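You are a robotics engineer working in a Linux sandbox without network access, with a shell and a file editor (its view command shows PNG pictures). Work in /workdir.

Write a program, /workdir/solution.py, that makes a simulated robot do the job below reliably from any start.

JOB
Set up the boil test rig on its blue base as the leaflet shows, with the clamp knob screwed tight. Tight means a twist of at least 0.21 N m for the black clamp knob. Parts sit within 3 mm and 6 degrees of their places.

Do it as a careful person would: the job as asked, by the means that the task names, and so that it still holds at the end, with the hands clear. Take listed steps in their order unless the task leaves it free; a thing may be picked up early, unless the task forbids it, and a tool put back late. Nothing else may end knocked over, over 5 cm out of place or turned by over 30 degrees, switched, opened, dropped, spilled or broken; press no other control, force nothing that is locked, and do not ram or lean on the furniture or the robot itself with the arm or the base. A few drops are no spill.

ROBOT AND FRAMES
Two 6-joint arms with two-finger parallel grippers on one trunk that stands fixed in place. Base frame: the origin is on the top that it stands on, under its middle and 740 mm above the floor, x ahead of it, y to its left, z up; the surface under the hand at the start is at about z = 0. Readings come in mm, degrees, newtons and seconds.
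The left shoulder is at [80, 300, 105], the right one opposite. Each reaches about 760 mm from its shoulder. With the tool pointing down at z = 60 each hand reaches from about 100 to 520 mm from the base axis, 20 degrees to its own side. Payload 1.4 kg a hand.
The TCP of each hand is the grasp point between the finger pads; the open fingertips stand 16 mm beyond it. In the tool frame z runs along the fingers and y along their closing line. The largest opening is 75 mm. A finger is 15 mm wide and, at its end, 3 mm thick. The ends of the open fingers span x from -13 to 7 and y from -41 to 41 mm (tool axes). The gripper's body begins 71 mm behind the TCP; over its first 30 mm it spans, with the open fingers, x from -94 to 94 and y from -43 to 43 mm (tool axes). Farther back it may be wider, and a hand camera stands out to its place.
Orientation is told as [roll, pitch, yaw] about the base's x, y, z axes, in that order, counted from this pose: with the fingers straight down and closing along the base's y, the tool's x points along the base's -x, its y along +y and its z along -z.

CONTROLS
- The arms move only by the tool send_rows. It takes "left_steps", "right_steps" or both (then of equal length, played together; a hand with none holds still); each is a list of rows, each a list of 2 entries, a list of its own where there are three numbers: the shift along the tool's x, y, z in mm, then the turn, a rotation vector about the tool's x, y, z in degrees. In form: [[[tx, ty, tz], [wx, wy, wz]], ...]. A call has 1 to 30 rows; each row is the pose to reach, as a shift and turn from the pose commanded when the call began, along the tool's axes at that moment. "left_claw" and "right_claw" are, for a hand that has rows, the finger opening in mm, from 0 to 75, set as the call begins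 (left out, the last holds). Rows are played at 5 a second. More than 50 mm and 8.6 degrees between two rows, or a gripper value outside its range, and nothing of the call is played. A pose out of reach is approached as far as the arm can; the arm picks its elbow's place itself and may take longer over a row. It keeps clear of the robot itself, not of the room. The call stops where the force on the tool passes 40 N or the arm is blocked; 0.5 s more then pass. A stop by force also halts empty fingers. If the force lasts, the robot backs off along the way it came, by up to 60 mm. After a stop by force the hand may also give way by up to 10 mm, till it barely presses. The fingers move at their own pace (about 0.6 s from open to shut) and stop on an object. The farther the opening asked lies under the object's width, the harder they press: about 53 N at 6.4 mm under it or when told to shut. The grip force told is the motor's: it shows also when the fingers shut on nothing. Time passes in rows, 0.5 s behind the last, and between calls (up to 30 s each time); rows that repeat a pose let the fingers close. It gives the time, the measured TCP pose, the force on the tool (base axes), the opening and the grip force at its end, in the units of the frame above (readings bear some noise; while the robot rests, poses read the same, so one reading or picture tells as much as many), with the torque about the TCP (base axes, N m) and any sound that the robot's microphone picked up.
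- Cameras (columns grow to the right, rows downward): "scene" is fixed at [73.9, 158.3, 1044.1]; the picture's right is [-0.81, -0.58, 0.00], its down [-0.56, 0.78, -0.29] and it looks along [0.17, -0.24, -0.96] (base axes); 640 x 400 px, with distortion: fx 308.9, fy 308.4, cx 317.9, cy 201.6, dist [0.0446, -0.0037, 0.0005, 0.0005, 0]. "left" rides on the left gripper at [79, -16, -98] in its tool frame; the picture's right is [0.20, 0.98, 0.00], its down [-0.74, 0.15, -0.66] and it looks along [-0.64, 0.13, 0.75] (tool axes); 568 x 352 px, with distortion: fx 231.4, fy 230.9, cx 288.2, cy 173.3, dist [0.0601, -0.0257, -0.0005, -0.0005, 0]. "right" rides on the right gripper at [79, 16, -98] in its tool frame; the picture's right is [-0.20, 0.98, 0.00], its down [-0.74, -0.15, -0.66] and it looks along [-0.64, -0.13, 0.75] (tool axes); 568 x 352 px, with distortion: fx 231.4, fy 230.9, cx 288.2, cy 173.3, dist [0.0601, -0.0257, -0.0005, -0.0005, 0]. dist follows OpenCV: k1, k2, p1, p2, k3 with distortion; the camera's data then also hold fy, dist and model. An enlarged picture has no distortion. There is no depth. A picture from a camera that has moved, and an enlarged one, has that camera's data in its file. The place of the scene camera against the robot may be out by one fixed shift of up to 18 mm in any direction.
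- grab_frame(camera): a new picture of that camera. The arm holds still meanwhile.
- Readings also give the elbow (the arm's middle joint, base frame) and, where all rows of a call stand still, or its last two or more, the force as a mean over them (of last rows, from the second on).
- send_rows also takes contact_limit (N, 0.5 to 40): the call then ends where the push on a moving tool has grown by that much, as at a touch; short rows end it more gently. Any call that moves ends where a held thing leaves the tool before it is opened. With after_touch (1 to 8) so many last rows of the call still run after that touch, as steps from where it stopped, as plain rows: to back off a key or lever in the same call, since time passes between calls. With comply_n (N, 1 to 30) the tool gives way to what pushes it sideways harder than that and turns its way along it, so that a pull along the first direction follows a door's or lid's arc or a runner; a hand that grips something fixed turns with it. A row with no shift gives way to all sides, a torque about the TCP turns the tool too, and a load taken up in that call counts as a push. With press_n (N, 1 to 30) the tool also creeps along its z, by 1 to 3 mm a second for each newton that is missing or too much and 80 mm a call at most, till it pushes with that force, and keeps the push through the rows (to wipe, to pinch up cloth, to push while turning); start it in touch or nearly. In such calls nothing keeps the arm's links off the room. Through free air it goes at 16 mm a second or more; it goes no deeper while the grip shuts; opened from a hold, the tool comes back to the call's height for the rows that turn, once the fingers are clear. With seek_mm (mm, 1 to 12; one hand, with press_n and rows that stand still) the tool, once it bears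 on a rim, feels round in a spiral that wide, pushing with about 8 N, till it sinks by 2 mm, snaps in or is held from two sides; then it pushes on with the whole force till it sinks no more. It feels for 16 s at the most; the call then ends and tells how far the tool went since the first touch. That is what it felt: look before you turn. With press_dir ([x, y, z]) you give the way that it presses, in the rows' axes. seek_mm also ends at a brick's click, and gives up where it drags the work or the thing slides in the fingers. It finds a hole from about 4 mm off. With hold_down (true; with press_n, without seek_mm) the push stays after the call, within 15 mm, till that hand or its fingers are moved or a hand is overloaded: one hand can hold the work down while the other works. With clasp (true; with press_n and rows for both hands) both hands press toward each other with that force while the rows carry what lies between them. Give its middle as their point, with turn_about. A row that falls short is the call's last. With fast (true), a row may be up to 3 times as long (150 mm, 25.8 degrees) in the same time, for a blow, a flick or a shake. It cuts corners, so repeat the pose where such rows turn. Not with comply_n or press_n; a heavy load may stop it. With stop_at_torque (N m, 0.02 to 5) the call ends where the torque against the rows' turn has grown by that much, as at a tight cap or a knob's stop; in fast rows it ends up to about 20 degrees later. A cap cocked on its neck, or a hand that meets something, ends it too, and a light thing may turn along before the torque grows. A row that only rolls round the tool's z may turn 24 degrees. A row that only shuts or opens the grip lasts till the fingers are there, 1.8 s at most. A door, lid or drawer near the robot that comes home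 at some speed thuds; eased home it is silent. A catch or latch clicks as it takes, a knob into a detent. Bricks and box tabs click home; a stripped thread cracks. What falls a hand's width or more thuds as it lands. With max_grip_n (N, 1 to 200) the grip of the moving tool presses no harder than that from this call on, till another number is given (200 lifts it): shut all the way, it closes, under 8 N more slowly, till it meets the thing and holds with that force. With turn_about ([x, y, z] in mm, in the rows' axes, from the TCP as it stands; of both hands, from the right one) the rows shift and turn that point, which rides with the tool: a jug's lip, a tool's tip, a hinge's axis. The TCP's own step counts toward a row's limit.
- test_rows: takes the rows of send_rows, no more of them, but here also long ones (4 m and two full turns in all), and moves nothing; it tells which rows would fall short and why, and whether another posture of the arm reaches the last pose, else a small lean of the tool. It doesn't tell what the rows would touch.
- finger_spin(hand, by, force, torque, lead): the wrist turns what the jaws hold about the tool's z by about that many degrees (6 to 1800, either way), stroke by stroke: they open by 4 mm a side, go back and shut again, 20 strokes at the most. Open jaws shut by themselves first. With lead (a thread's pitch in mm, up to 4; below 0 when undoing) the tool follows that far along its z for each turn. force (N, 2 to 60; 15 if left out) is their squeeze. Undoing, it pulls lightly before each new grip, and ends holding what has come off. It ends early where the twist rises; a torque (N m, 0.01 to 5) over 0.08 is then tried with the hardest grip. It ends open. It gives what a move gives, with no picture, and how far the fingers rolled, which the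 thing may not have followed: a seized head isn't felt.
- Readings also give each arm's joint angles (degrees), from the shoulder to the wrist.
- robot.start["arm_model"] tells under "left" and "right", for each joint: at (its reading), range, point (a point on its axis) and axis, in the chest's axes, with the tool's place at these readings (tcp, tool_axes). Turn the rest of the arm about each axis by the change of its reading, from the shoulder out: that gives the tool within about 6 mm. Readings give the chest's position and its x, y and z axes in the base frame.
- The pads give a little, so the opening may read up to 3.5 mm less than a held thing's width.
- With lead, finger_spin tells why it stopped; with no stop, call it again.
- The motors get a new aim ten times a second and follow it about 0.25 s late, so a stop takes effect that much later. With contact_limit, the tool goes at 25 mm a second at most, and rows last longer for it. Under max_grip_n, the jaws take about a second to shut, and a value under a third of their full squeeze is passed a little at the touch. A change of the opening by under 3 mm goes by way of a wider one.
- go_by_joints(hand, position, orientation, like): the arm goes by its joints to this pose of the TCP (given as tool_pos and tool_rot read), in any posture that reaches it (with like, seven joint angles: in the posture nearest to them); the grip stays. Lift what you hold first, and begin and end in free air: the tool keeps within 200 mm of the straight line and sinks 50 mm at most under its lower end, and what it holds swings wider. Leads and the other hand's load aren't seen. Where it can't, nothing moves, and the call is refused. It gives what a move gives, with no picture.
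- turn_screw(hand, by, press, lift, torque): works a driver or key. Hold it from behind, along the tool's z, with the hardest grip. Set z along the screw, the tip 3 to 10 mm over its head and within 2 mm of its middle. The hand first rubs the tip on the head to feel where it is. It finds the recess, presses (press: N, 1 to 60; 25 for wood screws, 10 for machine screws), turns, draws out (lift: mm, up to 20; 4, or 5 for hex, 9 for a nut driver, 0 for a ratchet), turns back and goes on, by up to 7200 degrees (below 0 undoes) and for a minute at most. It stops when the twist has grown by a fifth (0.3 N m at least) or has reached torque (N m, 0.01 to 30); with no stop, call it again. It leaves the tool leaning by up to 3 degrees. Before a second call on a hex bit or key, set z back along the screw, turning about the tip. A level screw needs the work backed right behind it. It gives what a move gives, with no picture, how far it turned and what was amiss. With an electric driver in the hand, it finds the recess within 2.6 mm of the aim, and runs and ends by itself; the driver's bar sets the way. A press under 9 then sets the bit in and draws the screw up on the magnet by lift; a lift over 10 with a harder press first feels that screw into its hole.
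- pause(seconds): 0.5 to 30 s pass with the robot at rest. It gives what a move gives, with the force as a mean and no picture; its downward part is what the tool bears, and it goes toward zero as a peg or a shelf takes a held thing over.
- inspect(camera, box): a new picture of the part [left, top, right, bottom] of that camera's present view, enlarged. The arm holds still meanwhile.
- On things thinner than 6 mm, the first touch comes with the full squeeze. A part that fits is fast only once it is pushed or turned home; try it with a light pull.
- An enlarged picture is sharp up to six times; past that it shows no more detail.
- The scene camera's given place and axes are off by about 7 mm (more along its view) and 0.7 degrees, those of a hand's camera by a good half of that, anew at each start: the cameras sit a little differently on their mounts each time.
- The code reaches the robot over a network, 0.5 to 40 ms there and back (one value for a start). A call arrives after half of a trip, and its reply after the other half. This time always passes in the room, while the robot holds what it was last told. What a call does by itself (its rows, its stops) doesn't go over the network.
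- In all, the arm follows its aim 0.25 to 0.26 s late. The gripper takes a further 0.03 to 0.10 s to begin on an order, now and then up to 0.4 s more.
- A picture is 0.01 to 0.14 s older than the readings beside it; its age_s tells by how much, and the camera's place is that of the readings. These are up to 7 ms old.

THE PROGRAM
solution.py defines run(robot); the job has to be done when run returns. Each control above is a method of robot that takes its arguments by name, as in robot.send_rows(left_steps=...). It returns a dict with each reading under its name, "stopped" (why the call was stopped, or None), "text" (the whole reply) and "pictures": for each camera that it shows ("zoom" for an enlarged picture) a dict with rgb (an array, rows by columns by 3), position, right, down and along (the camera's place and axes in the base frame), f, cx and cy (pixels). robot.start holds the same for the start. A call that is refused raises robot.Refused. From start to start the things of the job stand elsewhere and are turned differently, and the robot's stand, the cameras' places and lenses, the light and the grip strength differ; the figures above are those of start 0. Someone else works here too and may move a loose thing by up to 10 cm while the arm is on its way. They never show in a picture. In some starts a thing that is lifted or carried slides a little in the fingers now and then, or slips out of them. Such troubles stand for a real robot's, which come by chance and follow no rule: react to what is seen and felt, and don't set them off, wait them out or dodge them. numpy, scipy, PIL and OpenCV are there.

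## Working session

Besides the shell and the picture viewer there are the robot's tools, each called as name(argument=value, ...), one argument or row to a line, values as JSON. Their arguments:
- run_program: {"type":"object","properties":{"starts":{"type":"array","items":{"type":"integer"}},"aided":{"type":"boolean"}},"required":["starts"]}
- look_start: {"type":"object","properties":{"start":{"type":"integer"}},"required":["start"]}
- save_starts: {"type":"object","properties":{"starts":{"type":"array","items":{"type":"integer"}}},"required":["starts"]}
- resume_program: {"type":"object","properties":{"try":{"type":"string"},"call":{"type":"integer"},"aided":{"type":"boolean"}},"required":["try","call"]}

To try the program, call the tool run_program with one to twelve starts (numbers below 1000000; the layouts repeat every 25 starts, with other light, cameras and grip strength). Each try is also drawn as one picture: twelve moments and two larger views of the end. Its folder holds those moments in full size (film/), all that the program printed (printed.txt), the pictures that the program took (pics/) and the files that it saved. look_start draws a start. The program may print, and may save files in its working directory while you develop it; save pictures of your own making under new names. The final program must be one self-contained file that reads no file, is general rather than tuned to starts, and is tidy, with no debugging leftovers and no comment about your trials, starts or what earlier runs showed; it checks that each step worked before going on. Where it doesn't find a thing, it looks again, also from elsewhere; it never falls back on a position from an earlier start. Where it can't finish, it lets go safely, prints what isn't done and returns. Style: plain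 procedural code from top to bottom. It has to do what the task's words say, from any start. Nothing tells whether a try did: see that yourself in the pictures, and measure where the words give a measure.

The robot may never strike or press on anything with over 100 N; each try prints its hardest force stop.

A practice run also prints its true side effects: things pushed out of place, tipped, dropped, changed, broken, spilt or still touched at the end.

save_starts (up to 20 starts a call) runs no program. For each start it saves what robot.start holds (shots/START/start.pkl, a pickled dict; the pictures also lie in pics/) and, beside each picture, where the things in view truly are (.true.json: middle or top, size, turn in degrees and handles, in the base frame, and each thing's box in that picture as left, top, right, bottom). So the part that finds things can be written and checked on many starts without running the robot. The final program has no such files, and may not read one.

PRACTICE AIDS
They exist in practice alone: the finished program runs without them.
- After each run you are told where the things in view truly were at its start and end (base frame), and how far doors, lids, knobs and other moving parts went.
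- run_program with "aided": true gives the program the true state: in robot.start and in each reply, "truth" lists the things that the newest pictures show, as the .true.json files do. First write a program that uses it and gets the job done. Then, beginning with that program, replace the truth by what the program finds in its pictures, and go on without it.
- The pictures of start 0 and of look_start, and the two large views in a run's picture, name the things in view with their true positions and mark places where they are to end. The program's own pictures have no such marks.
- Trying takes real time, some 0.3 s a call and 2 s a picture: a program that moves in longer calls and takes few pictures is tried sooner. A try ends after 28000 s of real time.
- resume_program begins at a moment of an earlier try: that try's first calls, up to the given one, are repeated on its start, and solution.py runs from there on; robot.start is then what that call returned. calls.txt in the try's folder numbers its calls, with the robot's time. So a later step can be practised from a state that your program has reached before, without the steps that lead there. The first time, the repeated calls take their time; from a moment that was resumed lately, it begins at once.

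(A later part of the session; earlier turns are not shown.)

```bash
cd /workdir; cat src/a_kin.py src/b_mesh.py src/c_fit.py
```

```text
import math

import cv2
import numpy as np
from scipy.sparse.csgraph import dijkstra
from scipy.spatial.transform import Rotation


class Record:
    """A few named values."""

    def __init__(self, **values):
        self.__dict__.update(values)


class Trouble(Exception):
    """A step that could not be done as planned."""


# ---------------------------------------------------------------- poses
# A pose is a 4 x 4 matrix in millimetres, or an array of them; angles are in degrees.

X, Y, Z = np.eye(3)
HANDS = ("left", "right")


def unit(v):
    v = np.asarray(v, float)
    return v / np.maximum(np.linalg.norm(v, axis=-1, keepdims=True), 1e-12)


def norm(v):
    return float(np.linalg.norm(v))


def turn(rotvec):
    return cv2.Rodrigues(np.radians(np.asarray(rotvec, float)))[0]


def spin(axis, angles):
    """Turns about one unit axis by an array of angles."""
    x, y, z = axis
    K, a = np.array([[0, -z, y], [z, 0, -x], [-y, x, 0]]), np.radians(angles)[..., None, None]
    return np.eye(3) + np.sin(a) * K + (1 - np.cos(a)) * (K @ K)


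def rotvec_of(R):
    return Rotation.from_matrix(R).as_rotvec(degrees=True)


def pose(p=(0, 0, 0), R=np.eye(3)):
    T = np.zeros((np.shape(p)[:-1] or np.shape(R)[:-2]) + (4, 4))
    T[..., :3, :3], T[..., :3, 3], T[..., 3, 3] = R, p, 1
    return T


def inverse(T):
    back = np.swapaxes(T[..., :3, :3], -1, -2)
    return pose(-(back @ T[..., :3, 3:])[..., 0], back)


def apply(T, points):
    shift = T[..., None, :3, 3] if T.ndim > 2 and np.ndim(points) > 1 else T[..., :3, 3]
    return np.asarray(points, float) @ np.swapaxes(T[..., :3, :3], -1, -2) + shift


def shifted(T, shift):
    return pose(T[..., :3, 3] + shift, T[..., :3, :3])


def turned(T, rotvec, about):
    R = turn(rotvec)
    return pose(about - R @ about, R) @ T


def angle_between(a, b):
    return math.degrees(math.acos(np.clip(unit(a) @ unit(b), -1, 1)))


def wrap(angle, period=360.0):
    return (angle + period / 2) % period - period / 2


def heading(angle):
    return np.array([math.cos(math.radians(angle)), math.sin(math.radians(angle)), 0.0])


def bearing(v):
    return math.degrees(math.atan2(v[1], v[0]))


def between(A, B, s):
    return pose(A[:3, 3] + s * (B[:3, 3] - A[:3, 3]), turn(s * rotvec_of(B[:3, :3] @ A[:3, :3].T)) @ A[:3, :3])


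def gap(A, B):
    return norm(A[:3, 3] - B[:3, 3]), norm(rotvec_of(A[:3, :3] @ B[:3, :3].T))


TOOL_DOWN = np.diag([-1.0, 1.0, -1.0])


def tool_axes(yaw, lean):
    """Fingers closing level, leaning from straight down toward the heading yaw."""
    return turn(Z * yaw) @ turn(-Y * lean) @ TOOL_DOWN


# ---------------------------------------------------------------- arm kinematics
# Joint values here: swing, shoulder, elbow, wrist pitch, wrist yaw, roll, the same way round for both arms.

FOOT = {"left": pose([60, 300, 0]), "right": pose([60, -300, 0])}
SHOULDER = np.array([20.0, 0.0, 105.0])
UPPER_ARM = np.array([0.0, 0.0, 264.0])
FOREARM = np.array([245.0, 0.0, 60.0])
WRIST = np.array([74.0, 0.0, 0.0])
FLANGE_TO_TOOL = pose([166.3, 0.0, -44.0], np.array([[0.0, 0, 1], [0, 1, 0], [-1, 0, 0]]))
JOINT_AXES = np.array([Z, Y, Y, Y, -Z, X])
JOINT_STEPS = np.array([0 * X, SHOULDER, UPPER_ARM, FOREARM, WRIST, 0 * X])
LOWEST = np.array([-148.0, -88, -60, -88, -82, -118])
HIGHEST = np.array([148.0, 118, 85, 88, 82, 118])
LINK_MASSES = ((1.47, (0, 0, 132)), (0.98, (122, 0, 54)), (0.47, (55, 0, 30)), (0.4, (30, 0, 0)), (0.6, (85, 0, 0)))
LEAST_WRIST_REACH = 60.0


def chain(foot, q):
    """The frames of the six links and of the tool, for one set of joint values or an array of them."""
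    frames = [foot]
    for step, axis, angle in zip(JOINT_STEPS, JOINT_AXES, np.moveaxis(q, -1, 0)):
        frames.append(frames[-1] @ pose(step, spin(axis, angle)))
    return frames[1:] + [frames[-1] @ FLANGE_TO_TOOL]


def wrist_reach(q):
    """How far the wrist stands out from the swing axis; near it, a tool pose no longer tells the swing."""
    a, b, c = np.moveaxis(np.radians(np.cumsum(q[..., 1:4], -1)), -1, 0)
    return SHOULDER[0] + UPPER_ARM[2] * np.sin(a) + FOREARM[0] * np.cos(b) + FOREARM[2] * np.sin(b) + WRIST[0] * np.cos(c)


def joint_room(q):
    """About how many degrees a posture keeps from the joints' limits and from the swing axis."""
    return np.minimum(np.minimum(q - LOWEST, HIGHEST - q).min(-1), (wrist_reach(q) - LEAST_WRIST_REACH) / 3)


def joint_screws(frames):
    """For each joint a column: how one degree of it shifts and turns the hand's space at the foot."""
    links = np.stack(frames[:6], -3)
    axes = (links[..., :3, :3] @ JOINT_AXES[..., None])[..., 0]
    return np.swapaxes(np.concatenate([np.radians(np.cross(links[..., :3, 3], axes)), axes], -1), -1, -2)


def weight_torques(frames, screws):
    """The torques of the arm's own weight on its joints, in N m."""
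    torques, mass, moment = np.zeros(screws.shape[:-1]), 0.0, 0.0
    for joint in range(5, 0, -1):
        kg, centre = LINK_MASSES[joint - 1]
        mass, moment = mass + kg, moment + kg * apply(frames[joint], centre)
        rise = mass * np.degrees(screws[..., 2, joint]) + np.cross(screws[..., 3:, joint], moment)[..., 2]
        torques[..., joint] = -0.00981 * rise
    return torques


def solve_joints(foot, T):
    """The joint values for tool poses; a pose out of reach gets an elbow beyond its limit."""
    T = inverse(foot) @ T
    x, z = T[..., :3, 0], T[..., :3, 2]
    w = T[..., :3, 3] - 166.3 * z - 44.0 * x
    swing = np.arctan2(w[..., 1], w[..., 0])
    c, s = np.cos(swing), np.sin(swing)
    z_out, z_side = c * z[..., 0] + s * z[..., 1], c * z[..., 1] - s * z[..., 0]
    x_out = c * x[..., 0] + s * x[..., 1]
    y_out = c * T[..., 0, 1] + s * T[..., 1, 1]
    pitch = np.arctan2(-z[..., 2], z_out)
    yaw = -np.arcsin(np.clip(z_side, -1, 1))
    sp, cp = np.sin(pitch), np.cos(pitch)
    roll = np.arctan2(sp * y_out + cp * T[..., 2, 1], -(sp * x_out + cp * x[..., 2]))
    out = np.hypot(w[..., 0], w[..., 1]) - SHOULDER[0] - WRIST[0] * cp
    up = w[..., 2] - SHOULDER[2] + WRIST[0] * sp
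    a, b, d = norm(UPPER_ARM), norm(FOREARM), np.hypot(out, up)
    shoulder = np.arctan2(out, up) - np.arccos(np.clip((a * a + d * d - b * b) / (2 * a * d), -1, 1))
    elbow = np.arccos(np.clip((d * d - a * a - b * b) / (2 * a * b), -1, 1)) - math.atan2(FOREARM[0], FOREARM[2])
    return np.degrees(np.stack([swing, shoulder, elbow, pitch - shoulder - elbow, yaw, roll], -1))


def joint_reading(hand, reading):
    a, side = reading[hand + "_joint angles"], -1 if hand == "left" else 1
    return np.array([side * a[0], a[1], a[3] - 90, a[4], side * (a[5] - 90), side * a[6]])


def tool_reading(hand, reading):
    R = Rotation.from_euler("xyz", reading[hand + "_tool_rot"], degrees=True).as_matrix()
    return pose(reading[hand + "_tool_pos"], R @ TOOL_DOWN)


# ---------------------------------------------------------------- meshes

def loft(rings, closed=False):
    """A solid through a row of outlines with equally many points; capped, or closed on itself like a tyre."""
    rings = np.asarray(rings, float)
    m, n = rings.shape[:2]
    i, j = np.meshgrid(np.arange(m if closed else m - 1), np.arange(n), indexing="ij")
    a, b, c, d = (((i + di) % m * n + (j + dj) % n).ravel() for di, dj in ((0, 0), (0, 1), (1, 1), (1, 0)))
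    faces = [np.stack([a, b, c], 1), np.stack([a, c, d], 1)]
    if not closed:
        k = np.arange(1, n - 1)
        faces += [np.stack([0 * k, k + 1, k], 1), np.stack([0 * k, k, k + 1], 1) + (m - 1) * n]
    return rings.reshape(-1, 3), np.vstack(faces)


def lathe(profile, at=(0, 0), closed=False, sides=40):
    """Turn a profile of (radius, height) about an upright axis."""
    a = np.arange(sides) * 2 * math.pi / sides
    grow = 1 + (1 - math.cos(math.pi / sides)) * 2 / 3
    return loft([np.stack([at[0] + grow * r * np.cos(a), at[1] + grow * r * np.sin(a), z + 0 * a], 1)
                 for r, z in profile], closed)


def prism(profile, at=(0, 0), closed=False):
    """A solid of rectangular sections (half length in x, half length in y, height)."""
    return loft([[(at[0] + sx * hx, at[1] + sy * hy, z) for sx, sy in ((1, 1), (-1, 1), (-1, -1), (1, -1))]
                 for hx, hy, z in profile], closed)


def square(profile, at=(0, 0), closed=False):
    return prism([(h, h, z) for h, z in profile], at, closed)


def placed(T, solid):
    return apply(T, solid[0]), solid[1]


def mesh(*solids, sharp=0.85):
    """Join solids and list their edges with the two faces at each; sharp is the cosine under which a fold shows."""
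    starts = np.cumsum([0] + [len(v) for v, _ in solids])
    V = np.vstack([v for v, _ in solids])
    F = np.vstack([f + s for (_, f), s in zip(solids, starts)])
    N = unit(np.cross(V[F[:, 1]] - V[F[:, 0]], V[F[:, 2]] - V[F[:, 0]]))
    ends = np.sort(np.stack([F, np.roll(F, -1, 1)], 2).reshape(-1, 2), 1)
    order = np.lexsort(ends.T)
    ends, sides = ends[order][::2], (order // 3).reshape(-1, 2)
    bend = (N[sides[:, 0]] * N[sides[:, 1]]).sum(1)
    real = bend < 0.99999
    middle = (V.min(0) + V.max(0)) / 2
    return {"V": V, "F": F, "N": N, "D": (N * V[F[:, 0]]).sum(1), "ends": ends[real], "sides": sides[real],
            "fold": bend[real] < sharp, "middle": middle, "radius": np.linalg.norm(V - middle, axis=1).max()}


def hidden(shape, eye, points, margin=0.5):
    """Which points does the shape hide from the eye? All in the shape's own frame."""
    rays = points - eye
    to_middle = shape["middle"] - eye
    along = np.clip(rays @ to_middle / (rays * rays).sum(1), 0, 1)
    near = np.flatnonzero(np.linalg.norm(along[:, None] * rays - to_middle, axis=1) < shape["radius"])
    result = np.zeros(len(points), bool)
    height = shape["N"] @ eye - shape["D"]
    front = height > 0
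    if len(near) and front.any():
        a, b, c = (shape["V"][shape["F"][front]] - eye).transpose(1, 0, 2)
        rays = rays[near].astype(np.float32)
        walls = [rays @ np.cross(u, v).astype(np.float32).T for u, v in ((b, a), (c, b), (a, c))]
        i, j = np.nonzero((walls[0] >= 0) & (walls[1] >= 0) & (walls[2] >= 0))
        slope = (rays[i] * shape["N"][front][j]).sum(1)
        reach = -height[front][j] / np.minimum(slope, -1e-9)
        result[near[i[(1 - reach) * np.linalg.norm(rays[i], axis=1) > margin]]] = True
    return result


def edge_points(shape, eye, count, wanted=None):
    """About count points along the edges that show from the eye, of those that wanted() picks.

    Gives their places, their directions, the length that each counts for, and what share of all was picked.
    """
    front = (shape["N"] @ eye > shape["D"])[shape["sides"]]
    outline = front[:, 0] != front[:, 1]
    use = np.flatnonzero(outline | (front[:, 0] & shape["fold"]))
    a, b = shape["V"][shape["ends"][use]].transpose(1, 0, 2)
    length = np.linalg.norm(np.cross(b - a, unit(a - eye)), axis=1) + 1e-9
    total, share = np.cumsum(length), 1.0
    for _ in range(2):
        spots = np.arange(0.5, count / max(share, 0.05)) * total[-1] / count * max(share, 0.05)
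        k = np.searchsorted(total[:-1], spots)
        points = b[k] - ((total[k] - spots) / length[k])[:, None] * (b - a)[k]
        keep = wanted(points) if wanted else np.ones(len(k), bool)
        share = keep.mean()
        if share > 0.6:
            break
    keep[keep] = ~hidden(shape, eye, points[keep])
    return points[keep], unit(b - a)[k[keep]], np.where(outline[use][k[keep]], 1.0, 0.7) * total[-1] / len(k), share


# ---------------------------------------------------------------- pictures and edge fitting
# A picture keeps its lens data and its tones on a log scale, so that edges count alike in light and shade.
# It may also tell which of its cells are clear of all that is known already; then only those count.

CELL = 4
LOG_TONE = np.log(np.arange(256) + 20.0).astype(np.float32)


def picture_of(shot):
    rgb = np.ascontiguousarray(shot["rgb"])
    return {"rgb": rgb, "tone": cv2.GaussianBlur(LOG_TONE[rgb], (0, 0), 0.7), "f": float(shot["f"]),
            "centre": np.array([shot["cx"], shot["cy"]], float), "size": np.array(rgb.shape[1::-1])}


def project(pic, points):
    return pic["f"] * points[..., :2] / np.maximum(points[..., 2:], 1.0) + pic["centre"]


def in_frame(pic, points, border=3):
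    uv = project(pic, points)
    inside = (points[..., 2] > 15) & (uv >= border).all(-1) & (uv < pic["size"] - 1 - border).all(-1)
    if "clear" in pic:
        inside[inside] = pic["clear"][tuple(uv[inside].astype(int).T // CELL)]
    return inside


def sample(image, uv):
    return cv2.remap(image, uv.astype(np.float32), None, cv2.INTER_LINEAR, borderMode=cv2.BORDER_REPLICATE)


def visible_edges(pic, shape, T, count, blockers=()):
    """The shape's edge points that the picture shows; T and the blockers' poses are in the camera's frame."""
    points, ways, worth, share = edge_points(shape, inverse(T)[:3, 3], count, lambda points: in_frame(pic, apply(T, points)))
    keep = np.ones(len(points), bool)
    for other, To in blockers:
        back = inverse(To)
        keep[keep] = ~hidden(other, back[:3, 3], apply(back @ T, points[keep]))
    return points[keep], ways[keep], worth[keep], share * keep.sum() / max(len(keep), 1)


def edge_normals(pic, T, points, ways):
    seen = apply(T, points)
    uv = project(pic, seen)
    along = unit(project(pic, seen + 0.1 * ways @ T[:3, :3].T) - uv)
    return uv, np.stack([-along[:, 1], along[:, 0]], 1), along


def edge_strength(pic, uv, across, along, offsets):
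    """How sharply the tone changes across each edge at each offset, less what changes along it."""
    spots = uv[:, None] + offsets[None, :, None] * across[:, None]

    def tone(a, b):
        return sample(pic["tone"], spots + (a * across + b * along)[:, None])

    corners = tone(1, 1.5), tone(1, -1.5), tone(-1, 1.5), tone(-1, -1.5)
    step = np.linalg.norm(corners[0] + corners[1] - corners[2] - corners[3] + tone(1, 0) - tone(-1, 0), axis=2) / 3
    drift = np.linalg.norm(corners[0] - corners[1] + corners[2] - corners[3], axis=2) / 3
    return np.maximum(step - drift, 0)


def edge_candidates(pic, uv, across, along, reach):
    """For each point, the offsets of the edges found across it and how much each counts (0 to 1)."""
    offsets = np.arange(-reach - 1, reach + 2.0)
    g = edge_strength(pic, uv, across, along, offsets)
    before, here, after = g[:, :-2], g[:, 1:-1], g[:, 2:]
    peak = (here > before) & (here >= after)
    exact = offsets[1:-1] + np.clip(0.5 * (after - before) / np.maximum(2 * here - before - after, 1e-6), -0.5, 0.5)
    weight = np.where(peak, here ** 2 / (here ** 2 + 0.06 ** 2), 0) * (0.5 + 0.5 * here / (here.max(1, keepdims=True) + 1e-6))
    best = np.argsort(-weight, 1)[:, :5]
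    return np.take_along_axis(exact, best, 1), np.take_along_axis(weight, best, 1)


def match(found, weight, offset, spread):
    """Each point's distance to the edge that best explains it, and the trust in that."""
    likely = weight * np.exp(-0.5 * ((found - offset[:, None]) / spread) ** 2)
    total = likely.sum(1)
    return (likely * found).sum(1) / np.maximum(total, 1e-9) - offset, total / (total + 0.15)


def motion_rows(pic, T, points, across, middle):
    """Pixels that each point moves across its edge per mm and degree of the shape's own motion."""
    seen = apply(T, points)
    flat = seen[:, :2] / seen[:, 2:]
    pull = np.column_stack([across, -(across * flat).sum(1)]) * (pic["f"] / seen[:, 2:]) @ T[:3, :3]
    return np.hstack([pull, np.radians(np.cross(points - middle, pull))])


def nudge(step, middle):
    R = turn(step[3:])
    return pose(middle + step[:3] - R @ middle, R)


def nudge_of(T, middle):
    return np.concatenate([apply(T, middle) - middle, rotvec_of(T[:3, :3])])


def fit_pose(shape, T, sights, prior, reach=(10, 5, 2.5), count=320, start=np.zeros(6)):
    """Move a shape from T, nudged by start, till its edges lie on those in the pictures.

    sights holds (picture, camera pose, blockers); prior is the information (6 x 6) that holds the shape to T, on
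    its own axes. Gives the pose, the share of its edges that is in view, the share of these that was found, the
    evidence (the length found beyond chance) and the information that the pictures add.
    """
    middle = shape["middle"]
    fit = Record(pose=T @ nudge(start, middle), in_view=0.0, share=0.0, evidence=0.0, told=np.zeros((6, 6)))
    for pixels in reach:
        data, fit.in_view = [], 0.0
        for pic, C, blockers in sights:
            back = inverse(C)
            points, ways, worth, in_view = visible_edges(pic, shape, back @ fit.pose, count, [(m, back @ To) for m, To in blockers])
            fit.in_view = max(fit.in_view, in_view)
            if len(points) > 5:
                uv, across, along = edge_normals(pic, back @ fit.pose, points, ways)
                data.append((motion_rows(pic, back @ fit.pose, points, across, middle), worth,
                             *edge_candidates(pic, uv, across, along, math.ceil(max(1.5 * pixels, 4)))))
        if not data:
            break
        J, worth, found, weight = (np.concatenate(column) for column in zip(*data))
        gone, step = nudge_of(inverse(T) @ fit.pose, middle), np.zeros(6)
        for spread in pixels * np.array([0.8, 0.8, 0.65, 0.5, 0.4, 0.4]):
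            miss, trust = match(found, weight, J @ step, spread)
            w = trust * worth / (worth.max() * POINTS_PER_CLUE * max(spread, 1.0) ** 2)
            fit.told = J.T @ (J * w[:, None])
            step += np.linalg.solve(fit.told + prior, J.T @ (w * miss) - prior @ (gone + step))
        met = (weight * np.exp(-0.5 * ((found - (J @ step)[:, None]) / max(0.55 * reach[-1], 1.3)) ** 2)).max(1)
        fit.pose, fit.share, fit.evidence = fit.pose @ nudge(step, middle), met @ worth / worth.sum(), (met - CHANCE) @ worth
    return fit


CHANCE = 0.42
POINTS_PER_CLUE = 6.0


def held_by(mm, degrees):
    return np.diag(1.0 / np.concatenate([np.broadcast_to(mm, 3), np.broadcast_to(degrees, 3)]) ** 2)


def edge_maps(pic, shrink):
    """For eight directions, how much of an edge runs that way at each pixel of the shrunk picture."""
    tone = cv2.resize(pic["tone"], None, fx=1 / shrink, fy=1 / shrink, interpolation=cv2.INTER_AREA)
    gx, gy = (cv2.Sobel(tone, cv2.CV_32F, dx, 1 - dx, scale=0.25) for dx in (1, 0))
    xx, xy, yy = (gx * gx).sum(2), (gx * gy).sum(2), (gy * gy).sum(2)
    power = np.hypot(xx - yy, 2 * xy) * (pic["shown"][::shrink, ::shrink][:len(xx), :len(xx)] if "shown" in pic else 1)
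    way, strength = np.arctan2(2 * xy, xx - yy), power / (power + 0.08 ** 2)
    maps = [strength * np.maximum(np.cos(way - k * math.pi / 4), 0) ** 2 for k in range(8)]
    return np.array([cv2.GaussianBlur(here, (0, 0), 0.8) - 0.6 * cv2.blur(here, (13, 13)) for here in maps], np.float32)


def outline_of(kind, eye):
    """The kind's edge points as seen from about that direction."""
    cell = tuple(np.round(5 * unit(eye - kind.middle)))
    if cell not in kind.outlines:
        kind.outlines[cell] = edge_points(kind.shape, kind.middle + 350 * unit(cell), 130)[:3]
    return kind.outlines[cell]


def best_shifts(pic, kind, poses, pixels, shrink):
    """Slide the edges over the picture for each pose in the camera's frame; its best score and shift in pixels."""
    r = int(pixels / shrink)
    maps = np.pad(edge_maps(pic, shrink), [(0, 0)] + [(2 * r + 1, 2 * r + 1)] * 2)
    windows = np.lib.stride_tricks.sliding_window_view(maps, (2 * r + 1, 2 * r + 1), (1, 2))
    found = []
    for T in poses:
        points, ways, worth = outline_of(kind, -T[:3, 3] @ T[:3, :3])
        uv, across, _ = edge_normals(pic, T, points, ways)
        x, y = np.clip(np.round((uv + 0.5) / shrink + r + 0.5), 0, np.array(windows.shape[2:0:-1]) - 1).astype(int).T
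        directions = np.round(np.arctan2(across[:, 1], across[:, 0]) * 8 / math.pi).astype(int) % 8
        score = np.einsum("n,nyx->xy", worth.astype(np.float32), windows[directions, y, x]) - 0.15 * worth.sum()
        found.append((score.max(), shrink * (np.array(np.unravel_index(score.argmax(), score.shape), float) - r)))
    return found
```

```bash
cd /workdir; cat src/d_parts.py src/e_space.py
```

```text
# ---------------------------------------------------------------- the parts
# Each kind has a mesh to see it by, blocks to keep clear of, and grips as (point, heading, width, merit).

def block(centre, half, corner=0.0, R=np.eye(3)):
    return pose(centre, R), np.array(half, float), corner


def box(low, high):
    return block(np.add(low, high) / 2, np.subtract(high, low) / 2)


def drum(radius, bottom, top, at=(0, 0)):
    return block([*at, (bottom + top) / 2], [radius, radius, (top - bottom) / 2], radius)


def moved(T, blocks):
    return [(T @ P, half, corner) for P, half, corner in blocks]


def grips(width, heights, along=(0,), headings=(0,), merit=0.0):
    """The first height holds best; each one after it is a little worse."""
    return [(np.array([x, 0.0, z]), h, width, merit - 0.5 * i) for i, z in enumerate(heights) for x in along for h in headings]


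def skin_of(shape, spacing):
    """Points along a shape's sharp edges, about that far apart."""
    a, b = shape["V"][shape["ends"][shape["fold"]]].transpose(1, 0, 2)
    points = np.vstack([np.linspace(u, v, 2 + int(2 * norm(u - v) / spacing)) for u, v in zip(a, b)])
    return points[np.unique(np.floor(points / spacing), axis=0, return_index=True)[1]]


def kind(name, solids, blocks=(), holds=(), turns=1, flips=False, rests=(0,)):
    """turns: how often it maps on itself about its axis (24 when round); rests: the tilts that it can lie at."""
    shape = mesh(*solids)
    same = pose(R=spin(Z, np.arange(turns) * 360.0 / turns))
    periods = [360 / (1 + flips) if rest % 180 else 1 if turns == ROUND else 360 / turns for rest in rests]
    lies = [spin(Z, np.arange(0, period, 7.5)) @ turn(X * rest) for rest, period in zip(rests, periods)]
    return Record(name=name, solids=solids, shape=shape, blocks=list(blocks), grips=list(holds), rests=rests, lies=np.vstack(lies),
                  same=np.concatenate([same, same @ pose(R=turn(Y * 180))]) if flips else same,
                  middle=shape["middle"], radius=shape["radius"], foot=Z * shape["V"][:, 2].min(), skin=skin_of(shape, 7.0),
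                  outlines={}, holds={})


def sleeve(half):
    return square([(9.3, -half), (11.5, -half), (11.5, half), (9.3, half), (7.6, half - 1.8), (7.6, 1.8 - half)], closed=True)


def slot(at, across):
    profile = [(47.2, 1.8, 14), (50.1, 4.85, 14), (50.1, 4.85, 28), (49, 2.7, 28), (47.2, 1.8, 26)]
    return prism([(b, a, z) if across else (a, b, z) for a, b, z in profile], at, closed=True)


ROUND = 24
STOVE, POST, BACK_SLOT, SIDE_SLOT = (-5, 22), (-5, -68), (55, 22), (-5, 88)

BASE_SOLIDS = [
    prism([(67 - back, 100 - back, z) for back, z in ((1.4, 4.3), (0.4, 4.7), (0, 5.7), (0, 12.5), (0.4, 13.5), (1.4, 13.9))]),
    lathe([(29.2, 14), (31.5, 14), (31.5, 17.5), (30.2, 17.5), (29.2, 16.5)], STOVE, closed=True),
    square([(7, 14), (7, 166.3), (4.5, 171.5)], POST), lathe([(3.7, 171.5), (3.7, 185), (2.7, 186)], POST, sides=16),
    slot(SIDE_SLOT, False), slot(BACK_SLOT, True)]
BASE = kind("blue base", BASE_SOLIDS,
            [box((-67, -100, 0), (67, 100, 14)), drum(32, 14, 18, STOVE), box((-12, -75, 14), (2, -61, 171)),
             drum(4, 171, 186, POST), box((-55, 83, 14), (45, 93, 28)), box((50, -28, 14), (60, 72, 28))])
BENCH = mesh(*BASE_SOLIDS, prism([(150, 380, -9), (150, 380, 0)], (30, 0)))
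TILE = kind("heat tile", [lathe([(26.5, -7), (28, -5.5), (28, 6.5), (27.5, 7), (22.2, 7), (21.2, 6), (21.2, 0.5)])],
            [drum(28, -7, 7)], grips(56, (3, 4.5, 6, 7.5)) + grips(56, (-2, -4.5), merit=-4), ROUND, rests=(0, 180))
BURNER = kind("burner", [lathe([(19, -11), (20, -10), (20, 9.5), (18.5, 11), (13.5, 11), (12, 9.5), (12, -7)])],
              [drum(20, -11, 11)], grips(40, (3, 5, 7, 9)), ROUND, rests=(0, 90, 180))
WICK = kind("wick", [lathe([(10, -15), (11, -14), (11, 14), (10, 15)])],
            [drum(11, -15, 15)], grips(22, (8, 10.5, 12, 13.5)), ROUND, True, (0, 90))
SIMMER = kind("simmer ring", [lathe([(21.5, -6), (23, -6), (23, 5), (22, 6), (13.1, 6), (13.1, 2), (21.5, 2)], closed=True)],
              [drum(23, -6, 6)], grips(46, (1.5, 3, 4.5, 6)) + grips(46, (-2, -4.5), merit=-4), ROUND, rests=(0, 180))
SPACER = kind("spacer", [sleeve(29.5)], [block((0, 0, 0), (11.5, 11.5, 29.5))], grips(23, (19, 23, 26)), 4, True, (0, 90))
POT_RING = kind("pot ring", [
    sleeve(10), prism([(23.5, 6, -10), (23.5, 6, 2)], (34.9, 0)),
    lathe([(21.5, -10), (33, -10), (33, 2), (30.5, 2), (29.5, 1), (29.5, -7.5), (21.5, -7.5)], (90, 0), closed=True)],
    [block((0, 0, 0), (11.5, 11.5, 10)), box((11, -6, -10), (58, 6, 2)), drum(33, -10, 2, (90, 0))],
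    grips(23, (2, 5, -3), headings=(0, 180)) + grips(12, (-2, 0.5), (22, 34), (0, 180), -0.5)
    + grips(66, (-1.5,), (90,), range(0, 360, 30), -3), rests=(0, 180))
POT = kind("pot", [lathe([(26, -25), (28, -23), (28, 25), (26.5, 25), (26.5, -23)])],
           [drum(28, -25, 25)], grips(56, (14, 18)), ROUND, rests=(0, 90, 180))
LID = kind("lid", [lathe([(23.5, -8.5), (25, -3), (29, -3), (29, 0), (13, 0), (13, 8.5), (9, 8.5), (7.5, 7), (7.5, -8.5)], closed=True)],
           [drum(25, -8.5, -3), drum(29, -3, 0), drum(13, 0, 8.5)],
           grips(26, (6, 7.5, 9, 10.5)) + grips(58, (-1.5, 1, -4), merit=-4), ROUND, rests=(0, 180))
BUNG = kind("bung", [lathe([(6.8, -8.5), (7.4, -0.4), (11, -0.4), (11, 8.5), (6.3, 8.5), (3.9, 4), (3.9, -8.5)], closed=True)],
            [drum(7.4, -8.5, -0.4), drum(11, -0.4, 8.5)], grips(22, (4, 6, 7.5, 9, 10.5)) + grips(22, (2, 0.5), merit=-1),
            ROUND, rests=(0, 90, 180))
PROBE_ARM = kind("probe arm", [
    sleeve(10), prism([(35.8, 5.9, -10), (35.8, 5.9, 1.6)], (47.2, 0)),
    lathe([(3, -10), (8.9, -10), (8.9, 2), (5.3, 2), (3, -2)], (90, 0), closed=True, sides=24)],
    [block((0, 0, 0), (11.5, 11.5, 10)), box((11, -6, -10), (82, 6, 2)), drum(9, -10, 2, (90, 0))],
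    grips(23, (2, 5, -3), headings=(0, 180)) + grips(12, (-2, 0.5), (24, 40), (0, 180), -0.5)
    + grips(18, (-1.5,), (90,), range(0, 360, 30), -3), rests=(0, 180))
KNOB = kind("knob", [lathe([(4.3, 0), (4.3, -11), (9.6, -11), (9.6, -3), (15.7, -3), (15.7, 10), (14.9, 11)])],
            [drum(10, -11, -3), drum(16, -3, 11)], grips(32, (4, 6, 8)), ROUND, rests=(0, 90, 180))
THERMOMETER = kind("thermometer", [lathe([(0.5, -44), (1.6, -39), (1.6, 32), (21, 32), (21, 43.5)])],
                   [drum(2, -44, 32), drum(21, 32, 44)], grips(42, (38, 40)), ROUND, rests=(90, 76, 180))
SCREEN = kind("draft screen", [prism([(43, 1, -45), (46, 1, -42), (46, 1, 42), (43, 1, 45)])],
              [block((0, 0, 0), (46, 1, 45))], grips(2, (33, 38), (0, -20, 20, -36, 36)), 2, rests=(0,))
LEAFLET = kind("leaflet", [placed(pose(R=turn(Y * 27)), prism([(0.5, 210, 0), (0.5, 210, 297)]))],
               [block((69, 0, 132), (4, 212, 150), R=turn(Y * 27)), box((20, -212, 0), (193, 212, 30))])

LEAFLET_ROOM = block((260, 0, 132), (8, 600, 150), R=turn(Y * 27))

# The bench's fixed furniture, from the point on the board under the middle of the blue base.
BOARD = box((-120, -380, -9), (180, 380, 0))
FURNITURE = [box((102, 122, 0), (120, 228, 15)), box((102, 247, 0), (120, 353, 15)), drum(14, 0, 43, (120, -340)),
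             box((405, -1500, 0), (900, 1500, 900)), box((-900, 605, 0), (900, 900, 900)), box((-900, -1500, 650), (900, 1500, 900))]

HOLDERS = [pose((111, y, 45), turn(Z * 90)) for y in (175, 300)]


def step(part, onto, at, entry, yaw=0, drop=0):
    """A part, what takes it, and where; entry is how far it goes in, drop how far it may slide home by itself."""
    return Record(kind=part, onto=onto, seat=pose(at, turn(Z * yaw)), entry=entry, drop=drop)


LEAFLET_STEPS = [
    step(TILE, BASE, (*STOVE, 21), 4), step(BURNER, TILE, (0, 0, 11.5), 7), step(WICK, BURNER, (0, 0, 8), 18),
    step(SIMMER, BURNER, (0, 0, 9), 13), step(SPACER, BASE, (*POST, 43.5), 158, drop=40),
    step(POT_RING, BASE, (*POST, 83), 99, 90, 20), step(SPACER, BASE, (*POST, 122.5), 79), step(POT, POT_RING, (90, 0, 17.5), 10),
    step(LID, POT, (0, 0, 28), 6), step(BUNG, LID, (0, 0, 8.9), 8), step(PROBE_ARM, BASE, (*POST, 162), 20, 90),
    step(KNOB, BASE, (*POST, 191), 7), step(THERMOMETER, PROBE_ARM, (90, 0, -30), 76),
    step(SCREEN, BASE, (*BACK_SLOT, 59), 14, 90), step(SCREEN, BASE, (*SIDE_SLOT, 59), 14)]

PLACES = {BASE: np.eye(4)}
for each in LEAFLET_STEPS:
    each.place = PLACES[each.kind] = PLACES[each.onto] @ each.seat

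# Colours against the grey table, on the log scale: brightness, red less green, green less blue.
COLOURS = {TILE: (0.34, 0.13, 0.24), BURNER: (-0.15, 0.29, 0.67), WICK: (0.5, 0.06, 0.12), SIMMER: (0.08, 0.47, 0.44),
           SPACER: (-0.7, 0.05, 0.1), POT_RING: (-0.55, 0.78, 0.18), POT: (-0.1, 0.04, 0.05), LID: (0.0, 0.27, 0.35),
           BUNG: (-0.15, 0.65, 0.46), PROBE_ARM: (-0.38, -0.44, 0.41), KNOB: (-0.45, 0.03, 0.04), THERMOMETER: (-0.1, 0.08, 0.1)}
GROUND_COLOURS = np.array([(0, 0, 0), (0.18, 0.19, 0.27), (-0.19, -0.16, -0.17)])


# ---------------------------------------------------------------- the robot's body and the room around it
# The robot is a set of balls (x, y, z, radius); all that it must keep clear of is a list of blocks.

def beads(a, b, radius, count):
    return np.column_stack([np.linspace(a, b, count), np.full(count, float(radius))])


FINGER_SECTIONS = np.array([(16, -5, -0.45, 2.25), (-10.6, -29, 0.4, 7.1), (-27, -42, 1.2, 14), (-49, -85, 2.3, 23), (-64, -95, 2.5, 26)])
PINCH = np.array([1.0, 0.0, 10.0])
WIDEST = 75.0


def finger_beads(z):
    back, inner, outer = (np.interp(-z, -FINGER_SECTIONS[:, 0], column) for column in FINGER_SECTIONS.T[1:])
    r = (outer - inner) / 2
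    return beads((7 - r, inner + r, z), (back + r, inner + r, z), r, 2 + int((7 - back - 2 * r) / max(1.7 * r, 4.5)))


FINGER_BALLS = np.vstack([finger_beads(z) for z in (14.6, 10, 5, -1, -8, -16, -25, -36, -48, -60)])
PALM_BALLS = np.vstack([beads((x, -32, -72), (x, 32, -72), 21, 4) for x in (-78, -55, -32, -9)]
                       + [beads((x, -42, -60), (x, 42, -60), 7, 8) for x in (-91, 4)]
                       + [beads((-44, 0, -100), (-44, 0, -190), 33, 4)])
LINK_BALLS = {1: beads((0, 0, 150), (0, 0, 264), 50, 4), 2: beads((5, 0, 50), (215, 0, 60), 47, 6),
              3: np.array([(0, 0, 0, 46), (35, 0, 45, 38), (74, 0, 56, 42), (74, 0, 0, 38.0)])}
MAST = [drum(52, 0, 48, (-5, 0)), drum(40, 48, 130, (-10, 0)), block((-88, 0, 330), (28, 28, 250), 28, turn(-Y * 18.6)),
        box((-220, -90, 560), (-30, 90, 800))]
FOOT_BLOCKS = [box((-40, -102, 0), (38, 102, 7)), drum(46, 0, 150, (6, 0))]
FOOT_ZONE = np.vstack([balls for y in (-300, 300) for balls in (beads((68, y - 79, 38), (68, y + 79, 38), 35, 7), [(60, y, 107, 50)])])
SHOULDER_ZONE = np.array([(-9, 0, 2, 57), (-14, 0, 45, 52), (-10, 0, 90, 48), (0, 0, 135, 45.0)])
TABLE = box((-2000, -2000, -500), (2000, 2000, 0))


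def gripper_mesh(opening):
    finger = loft([[(7, opening / 2 + outer, z), (back, opening / 2 + outer, z), (back, opening / 2 + inner, z),
                    (7, opening / 2 + inner, z)] for z, back, inner, outer in FINGER_SECTIONS[::-1]])
    other = finger[0] * [1, -1, 1], finger[1][:, ::-1]
    return mesh(finger, other, prism([(52, 48, -88), (52, 48, -56)], (-43, 0)), lathe([(30, -200), (30, -88)], (-44, 0), sides=8))


def hand_balls(arm, opening):
    """The fingers, and the palm with its camera, in the tool's frame."""
    finger = FINGER_BALLS + [0, opening / 2, 0, 0]
    camera = arm.given_mount[:3, 3] - 13 * arm.given_mount[:3, 2]
    return [np.vstack([finger, finger * [1, -1, 1, 1]]),
            np.vstack([PALM_BALLS, beads((-14, 0, -120), camera - 8 * Z, 11, 8), [(*camera, 21)]])]


def link_balls(frames):
    return np.concatenate([apply(frames[k], balls[:, :3]) for k, balls in LINK_BALLS.items()], -2), \
        np.concatenate([balls[:, 3] for balls in LINK_BALLS.values()])


def own_clearance(arm, q):
    """How far the hand keeps from the zones round the feet and shoulders that the robot will not enter."""
    frames = chain(arm.foot, q)
    back, balls = inverse(frames[-1]), arm.hull
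    zone = np.concatenate([apply(back, FOOT_ZONE[:, :3]), apply(back @ frames[1], SHOULDER_ZONE[:, :3])], -2).astype(np.float32)
    squares = (zone ** 2).sum(-1)[..., None] - 2 * zone @ balls[:, :3].T + (balls[:, :3] ** 2).sum(1)
    return ((np.sqrt(np.abs(squares)) - balls[:, 3]).min(-1) - np.r_[FOOT_ZONE[:, 3], SHOULDER_ZONE[:, 3]]).min(-1)


def arm_blocks(arm, q, opening=WIDEST):
    """An arm in that posture, as something for the other arm to keep clear of."""
    frames = chain(arm.foot, q)
    half = opening / 2
    palm = [box((-95, -half - 28, -92), (10, half + 28, -30)), box((-45, -half - 15, -30), (8, half + 15, 17)),
            drum(32, -200, -88, (-44, 0)), box((-14, -32, -132), (104, 32, -92))]
    return moved(frames[-1], palm) + [drum(r, p[2] - r, p[2] + r, p[:2]) for p, r in zip(*link_balls(frames))]


def stacked(blocks):
    frames, halves, corners = (np.array(column, np.float32) for column in zip(*blocks))
    return frames[:, :3, 3], frames[:, :3, :3], halves, corners, (np.abs(frames[:, :3, :3]) @ halves[..., None])[..., 0]


def clearance(balls, radii, stack, enough):
    """How far each set of balls (sets x balls x 3) keeps from the stacked blocks, counted up to enough."""
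    centres, axes, halves, corners, extents = stack
    balls, radii = balls.astype(np.float32), np.asarray(radii, np.float32)
    low, high = (balls - radii[..., None]).min(1) - enough, (balls + radii[..., None]).max(1) + enough
    pairs = np.argwhere(((low[:, None] < centres + extents) & (high[:, None] > centres - extents)).all(2))
    least = np.full(len(balls), float(enough))
    for first in range(0, len(pairs), 1000):
        i, k = pairs[first:first + 1000].T
        out = np.abs((balls[i] - centres[k, None]) @ axes[k]) - halves[k, None]
        a, b, up = out[..., 0] + corners[k, None], out[..., 1] + corners[k, None], out[..., 2]
        flat = np.sqrt(np.maximum(a, 0) ** 2 + np.maximum(b, 0) ** 2) + np.minimum(np.maximum(a, b), 0) - corners[k, None]
        far = np.sqrt(np.maximum(flat, 0) ** 2 + np.maximum(up, 0) ** 2) + np.minimum(np.maximum(flat, up), 0)
        np.minimum.at(least, i, (far - radii).min(1))
    return least


def arm_clearance(arm, q, groups, stack, enough):
    """How far the arm and the groups of balls on its tool keep from the blocks, in each posture."""
    frames = chain(arm.foot, q)
    sets = [link_balls(frames)] + [(apply(frames[-1], group[:, :3]), group[:, 3]) for group in groups]
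    return np.min([clearance(balls, radii, stack, enough) for balls, radii in sets], 0)


def supports(job):
    return [TABLE] + (moved(job.bench, [BOARD]) if job.base else [])


def obstacles(job, *without):
    """All that stands on or around the bench, the arms aside."""
    blocks = MAST + [b for arm in job.arms.values() for b in moved(arm.foot, FOOT_BLOCKS)]
    if job.base:
        blocks += moved(job.bench, FURNITURE + ([] if job.leaflet else [LEAFLET_ROOM]))
    return blocks + [b for thing in job.things if not thing.held and thing not in without for b in moved(thing.pose, thing.kind.blocks)]


def other_arm(job, arm):
    return job.arms["left" if arm.hand == "right" else "right"]


# ---------------------------------------------------------------- paths

SWEEP = np.array([7.0, 7.0, 6.0, 4.5, 3.5, 2.5])
MARGIN = 14.0
OVER_LOOSE_PARTS = box((-2000, -2000, -500), (2000, 2000, 62))


def sweep(a, b):
    """About how many millimetres the hand sweeps between two postures."""
    return np.linalg.norm((a - b) * SWEEP, axis=-1)


def find_path(job, arm, start, goal, groups, stack):
    """Postures from start to goal with free straight ways between them, high over the bench; near the ends the margins may be less."""
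    ends, stacks = np.array([start, goal]), (stack, stacked([OVER_LOOSE_PARTS]))
    at_ends = np.array([arm_clearance(arm, ends, groups, blocks, MARGIN) for blocks in stacks])
    least_room = min(2, room_of(arm, ends).min() - 1)

    def free(q):
        need = np.minimum((at_ends[:, None] + 0.12 * sweep(q[:, None], ends)).min(2), MARGIN) - 1
        return ([arm_clearance(arm, q, groups, blocks, MARGIN) for blocks in stacks] >= need).all(0) & (room_of(arm, q) >= least_room)

    def passable(a, b):
        return free(np.linspace(a, b, 3 + int(sweep(a, b) / 14))[1:-1]).all()

    if passable(start, goal):
        return ends
    for count in (120, 300):
        mix, tuck = job.dice.uniform(-0.3, 1.3, (count, 1)).clip(0, 1), job.dice.uniform(0, 1, (count, 1)) ** 2
        nodes = start + mix * (goal - start)
        nodes += tuck * (arm.home - nodes) * [0, 1, 1, 0.5, 0.5, 0] + job.dice.normal(size=(count, 6)) * 50 / SWEEP
        nodes = np.clip(nodes, LOWEST + 8, HIGHEST - 8)
        nodes = np.vstack([ends, nodes[free(nodes)]])
        lengths, sound = sweep(nodes[:, None], nodes) + 30, set()
        lengths[0, 1] = lengths[1, 0] = np.inf
        for _ in range(count):
            before = dijkstra(lengths, indices=1, return_predecessors=True)[1]
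            if before[0] < 0:
                break
            route = [0]
            while route[-1] != 1:
                route.append(before[route[-1]])
            for a, b in zip(route, route[1:]):
                if (a, b) not in sound and not passable(nodes[a], nodes[b]):
                    lengths[a, b] = lengths[b, a] = np.inf
                    break
                sound.add((a, b))
            else:
                return nodes[route]
    raise Trouble(f"no free way for the {arm.hand} arm")
```

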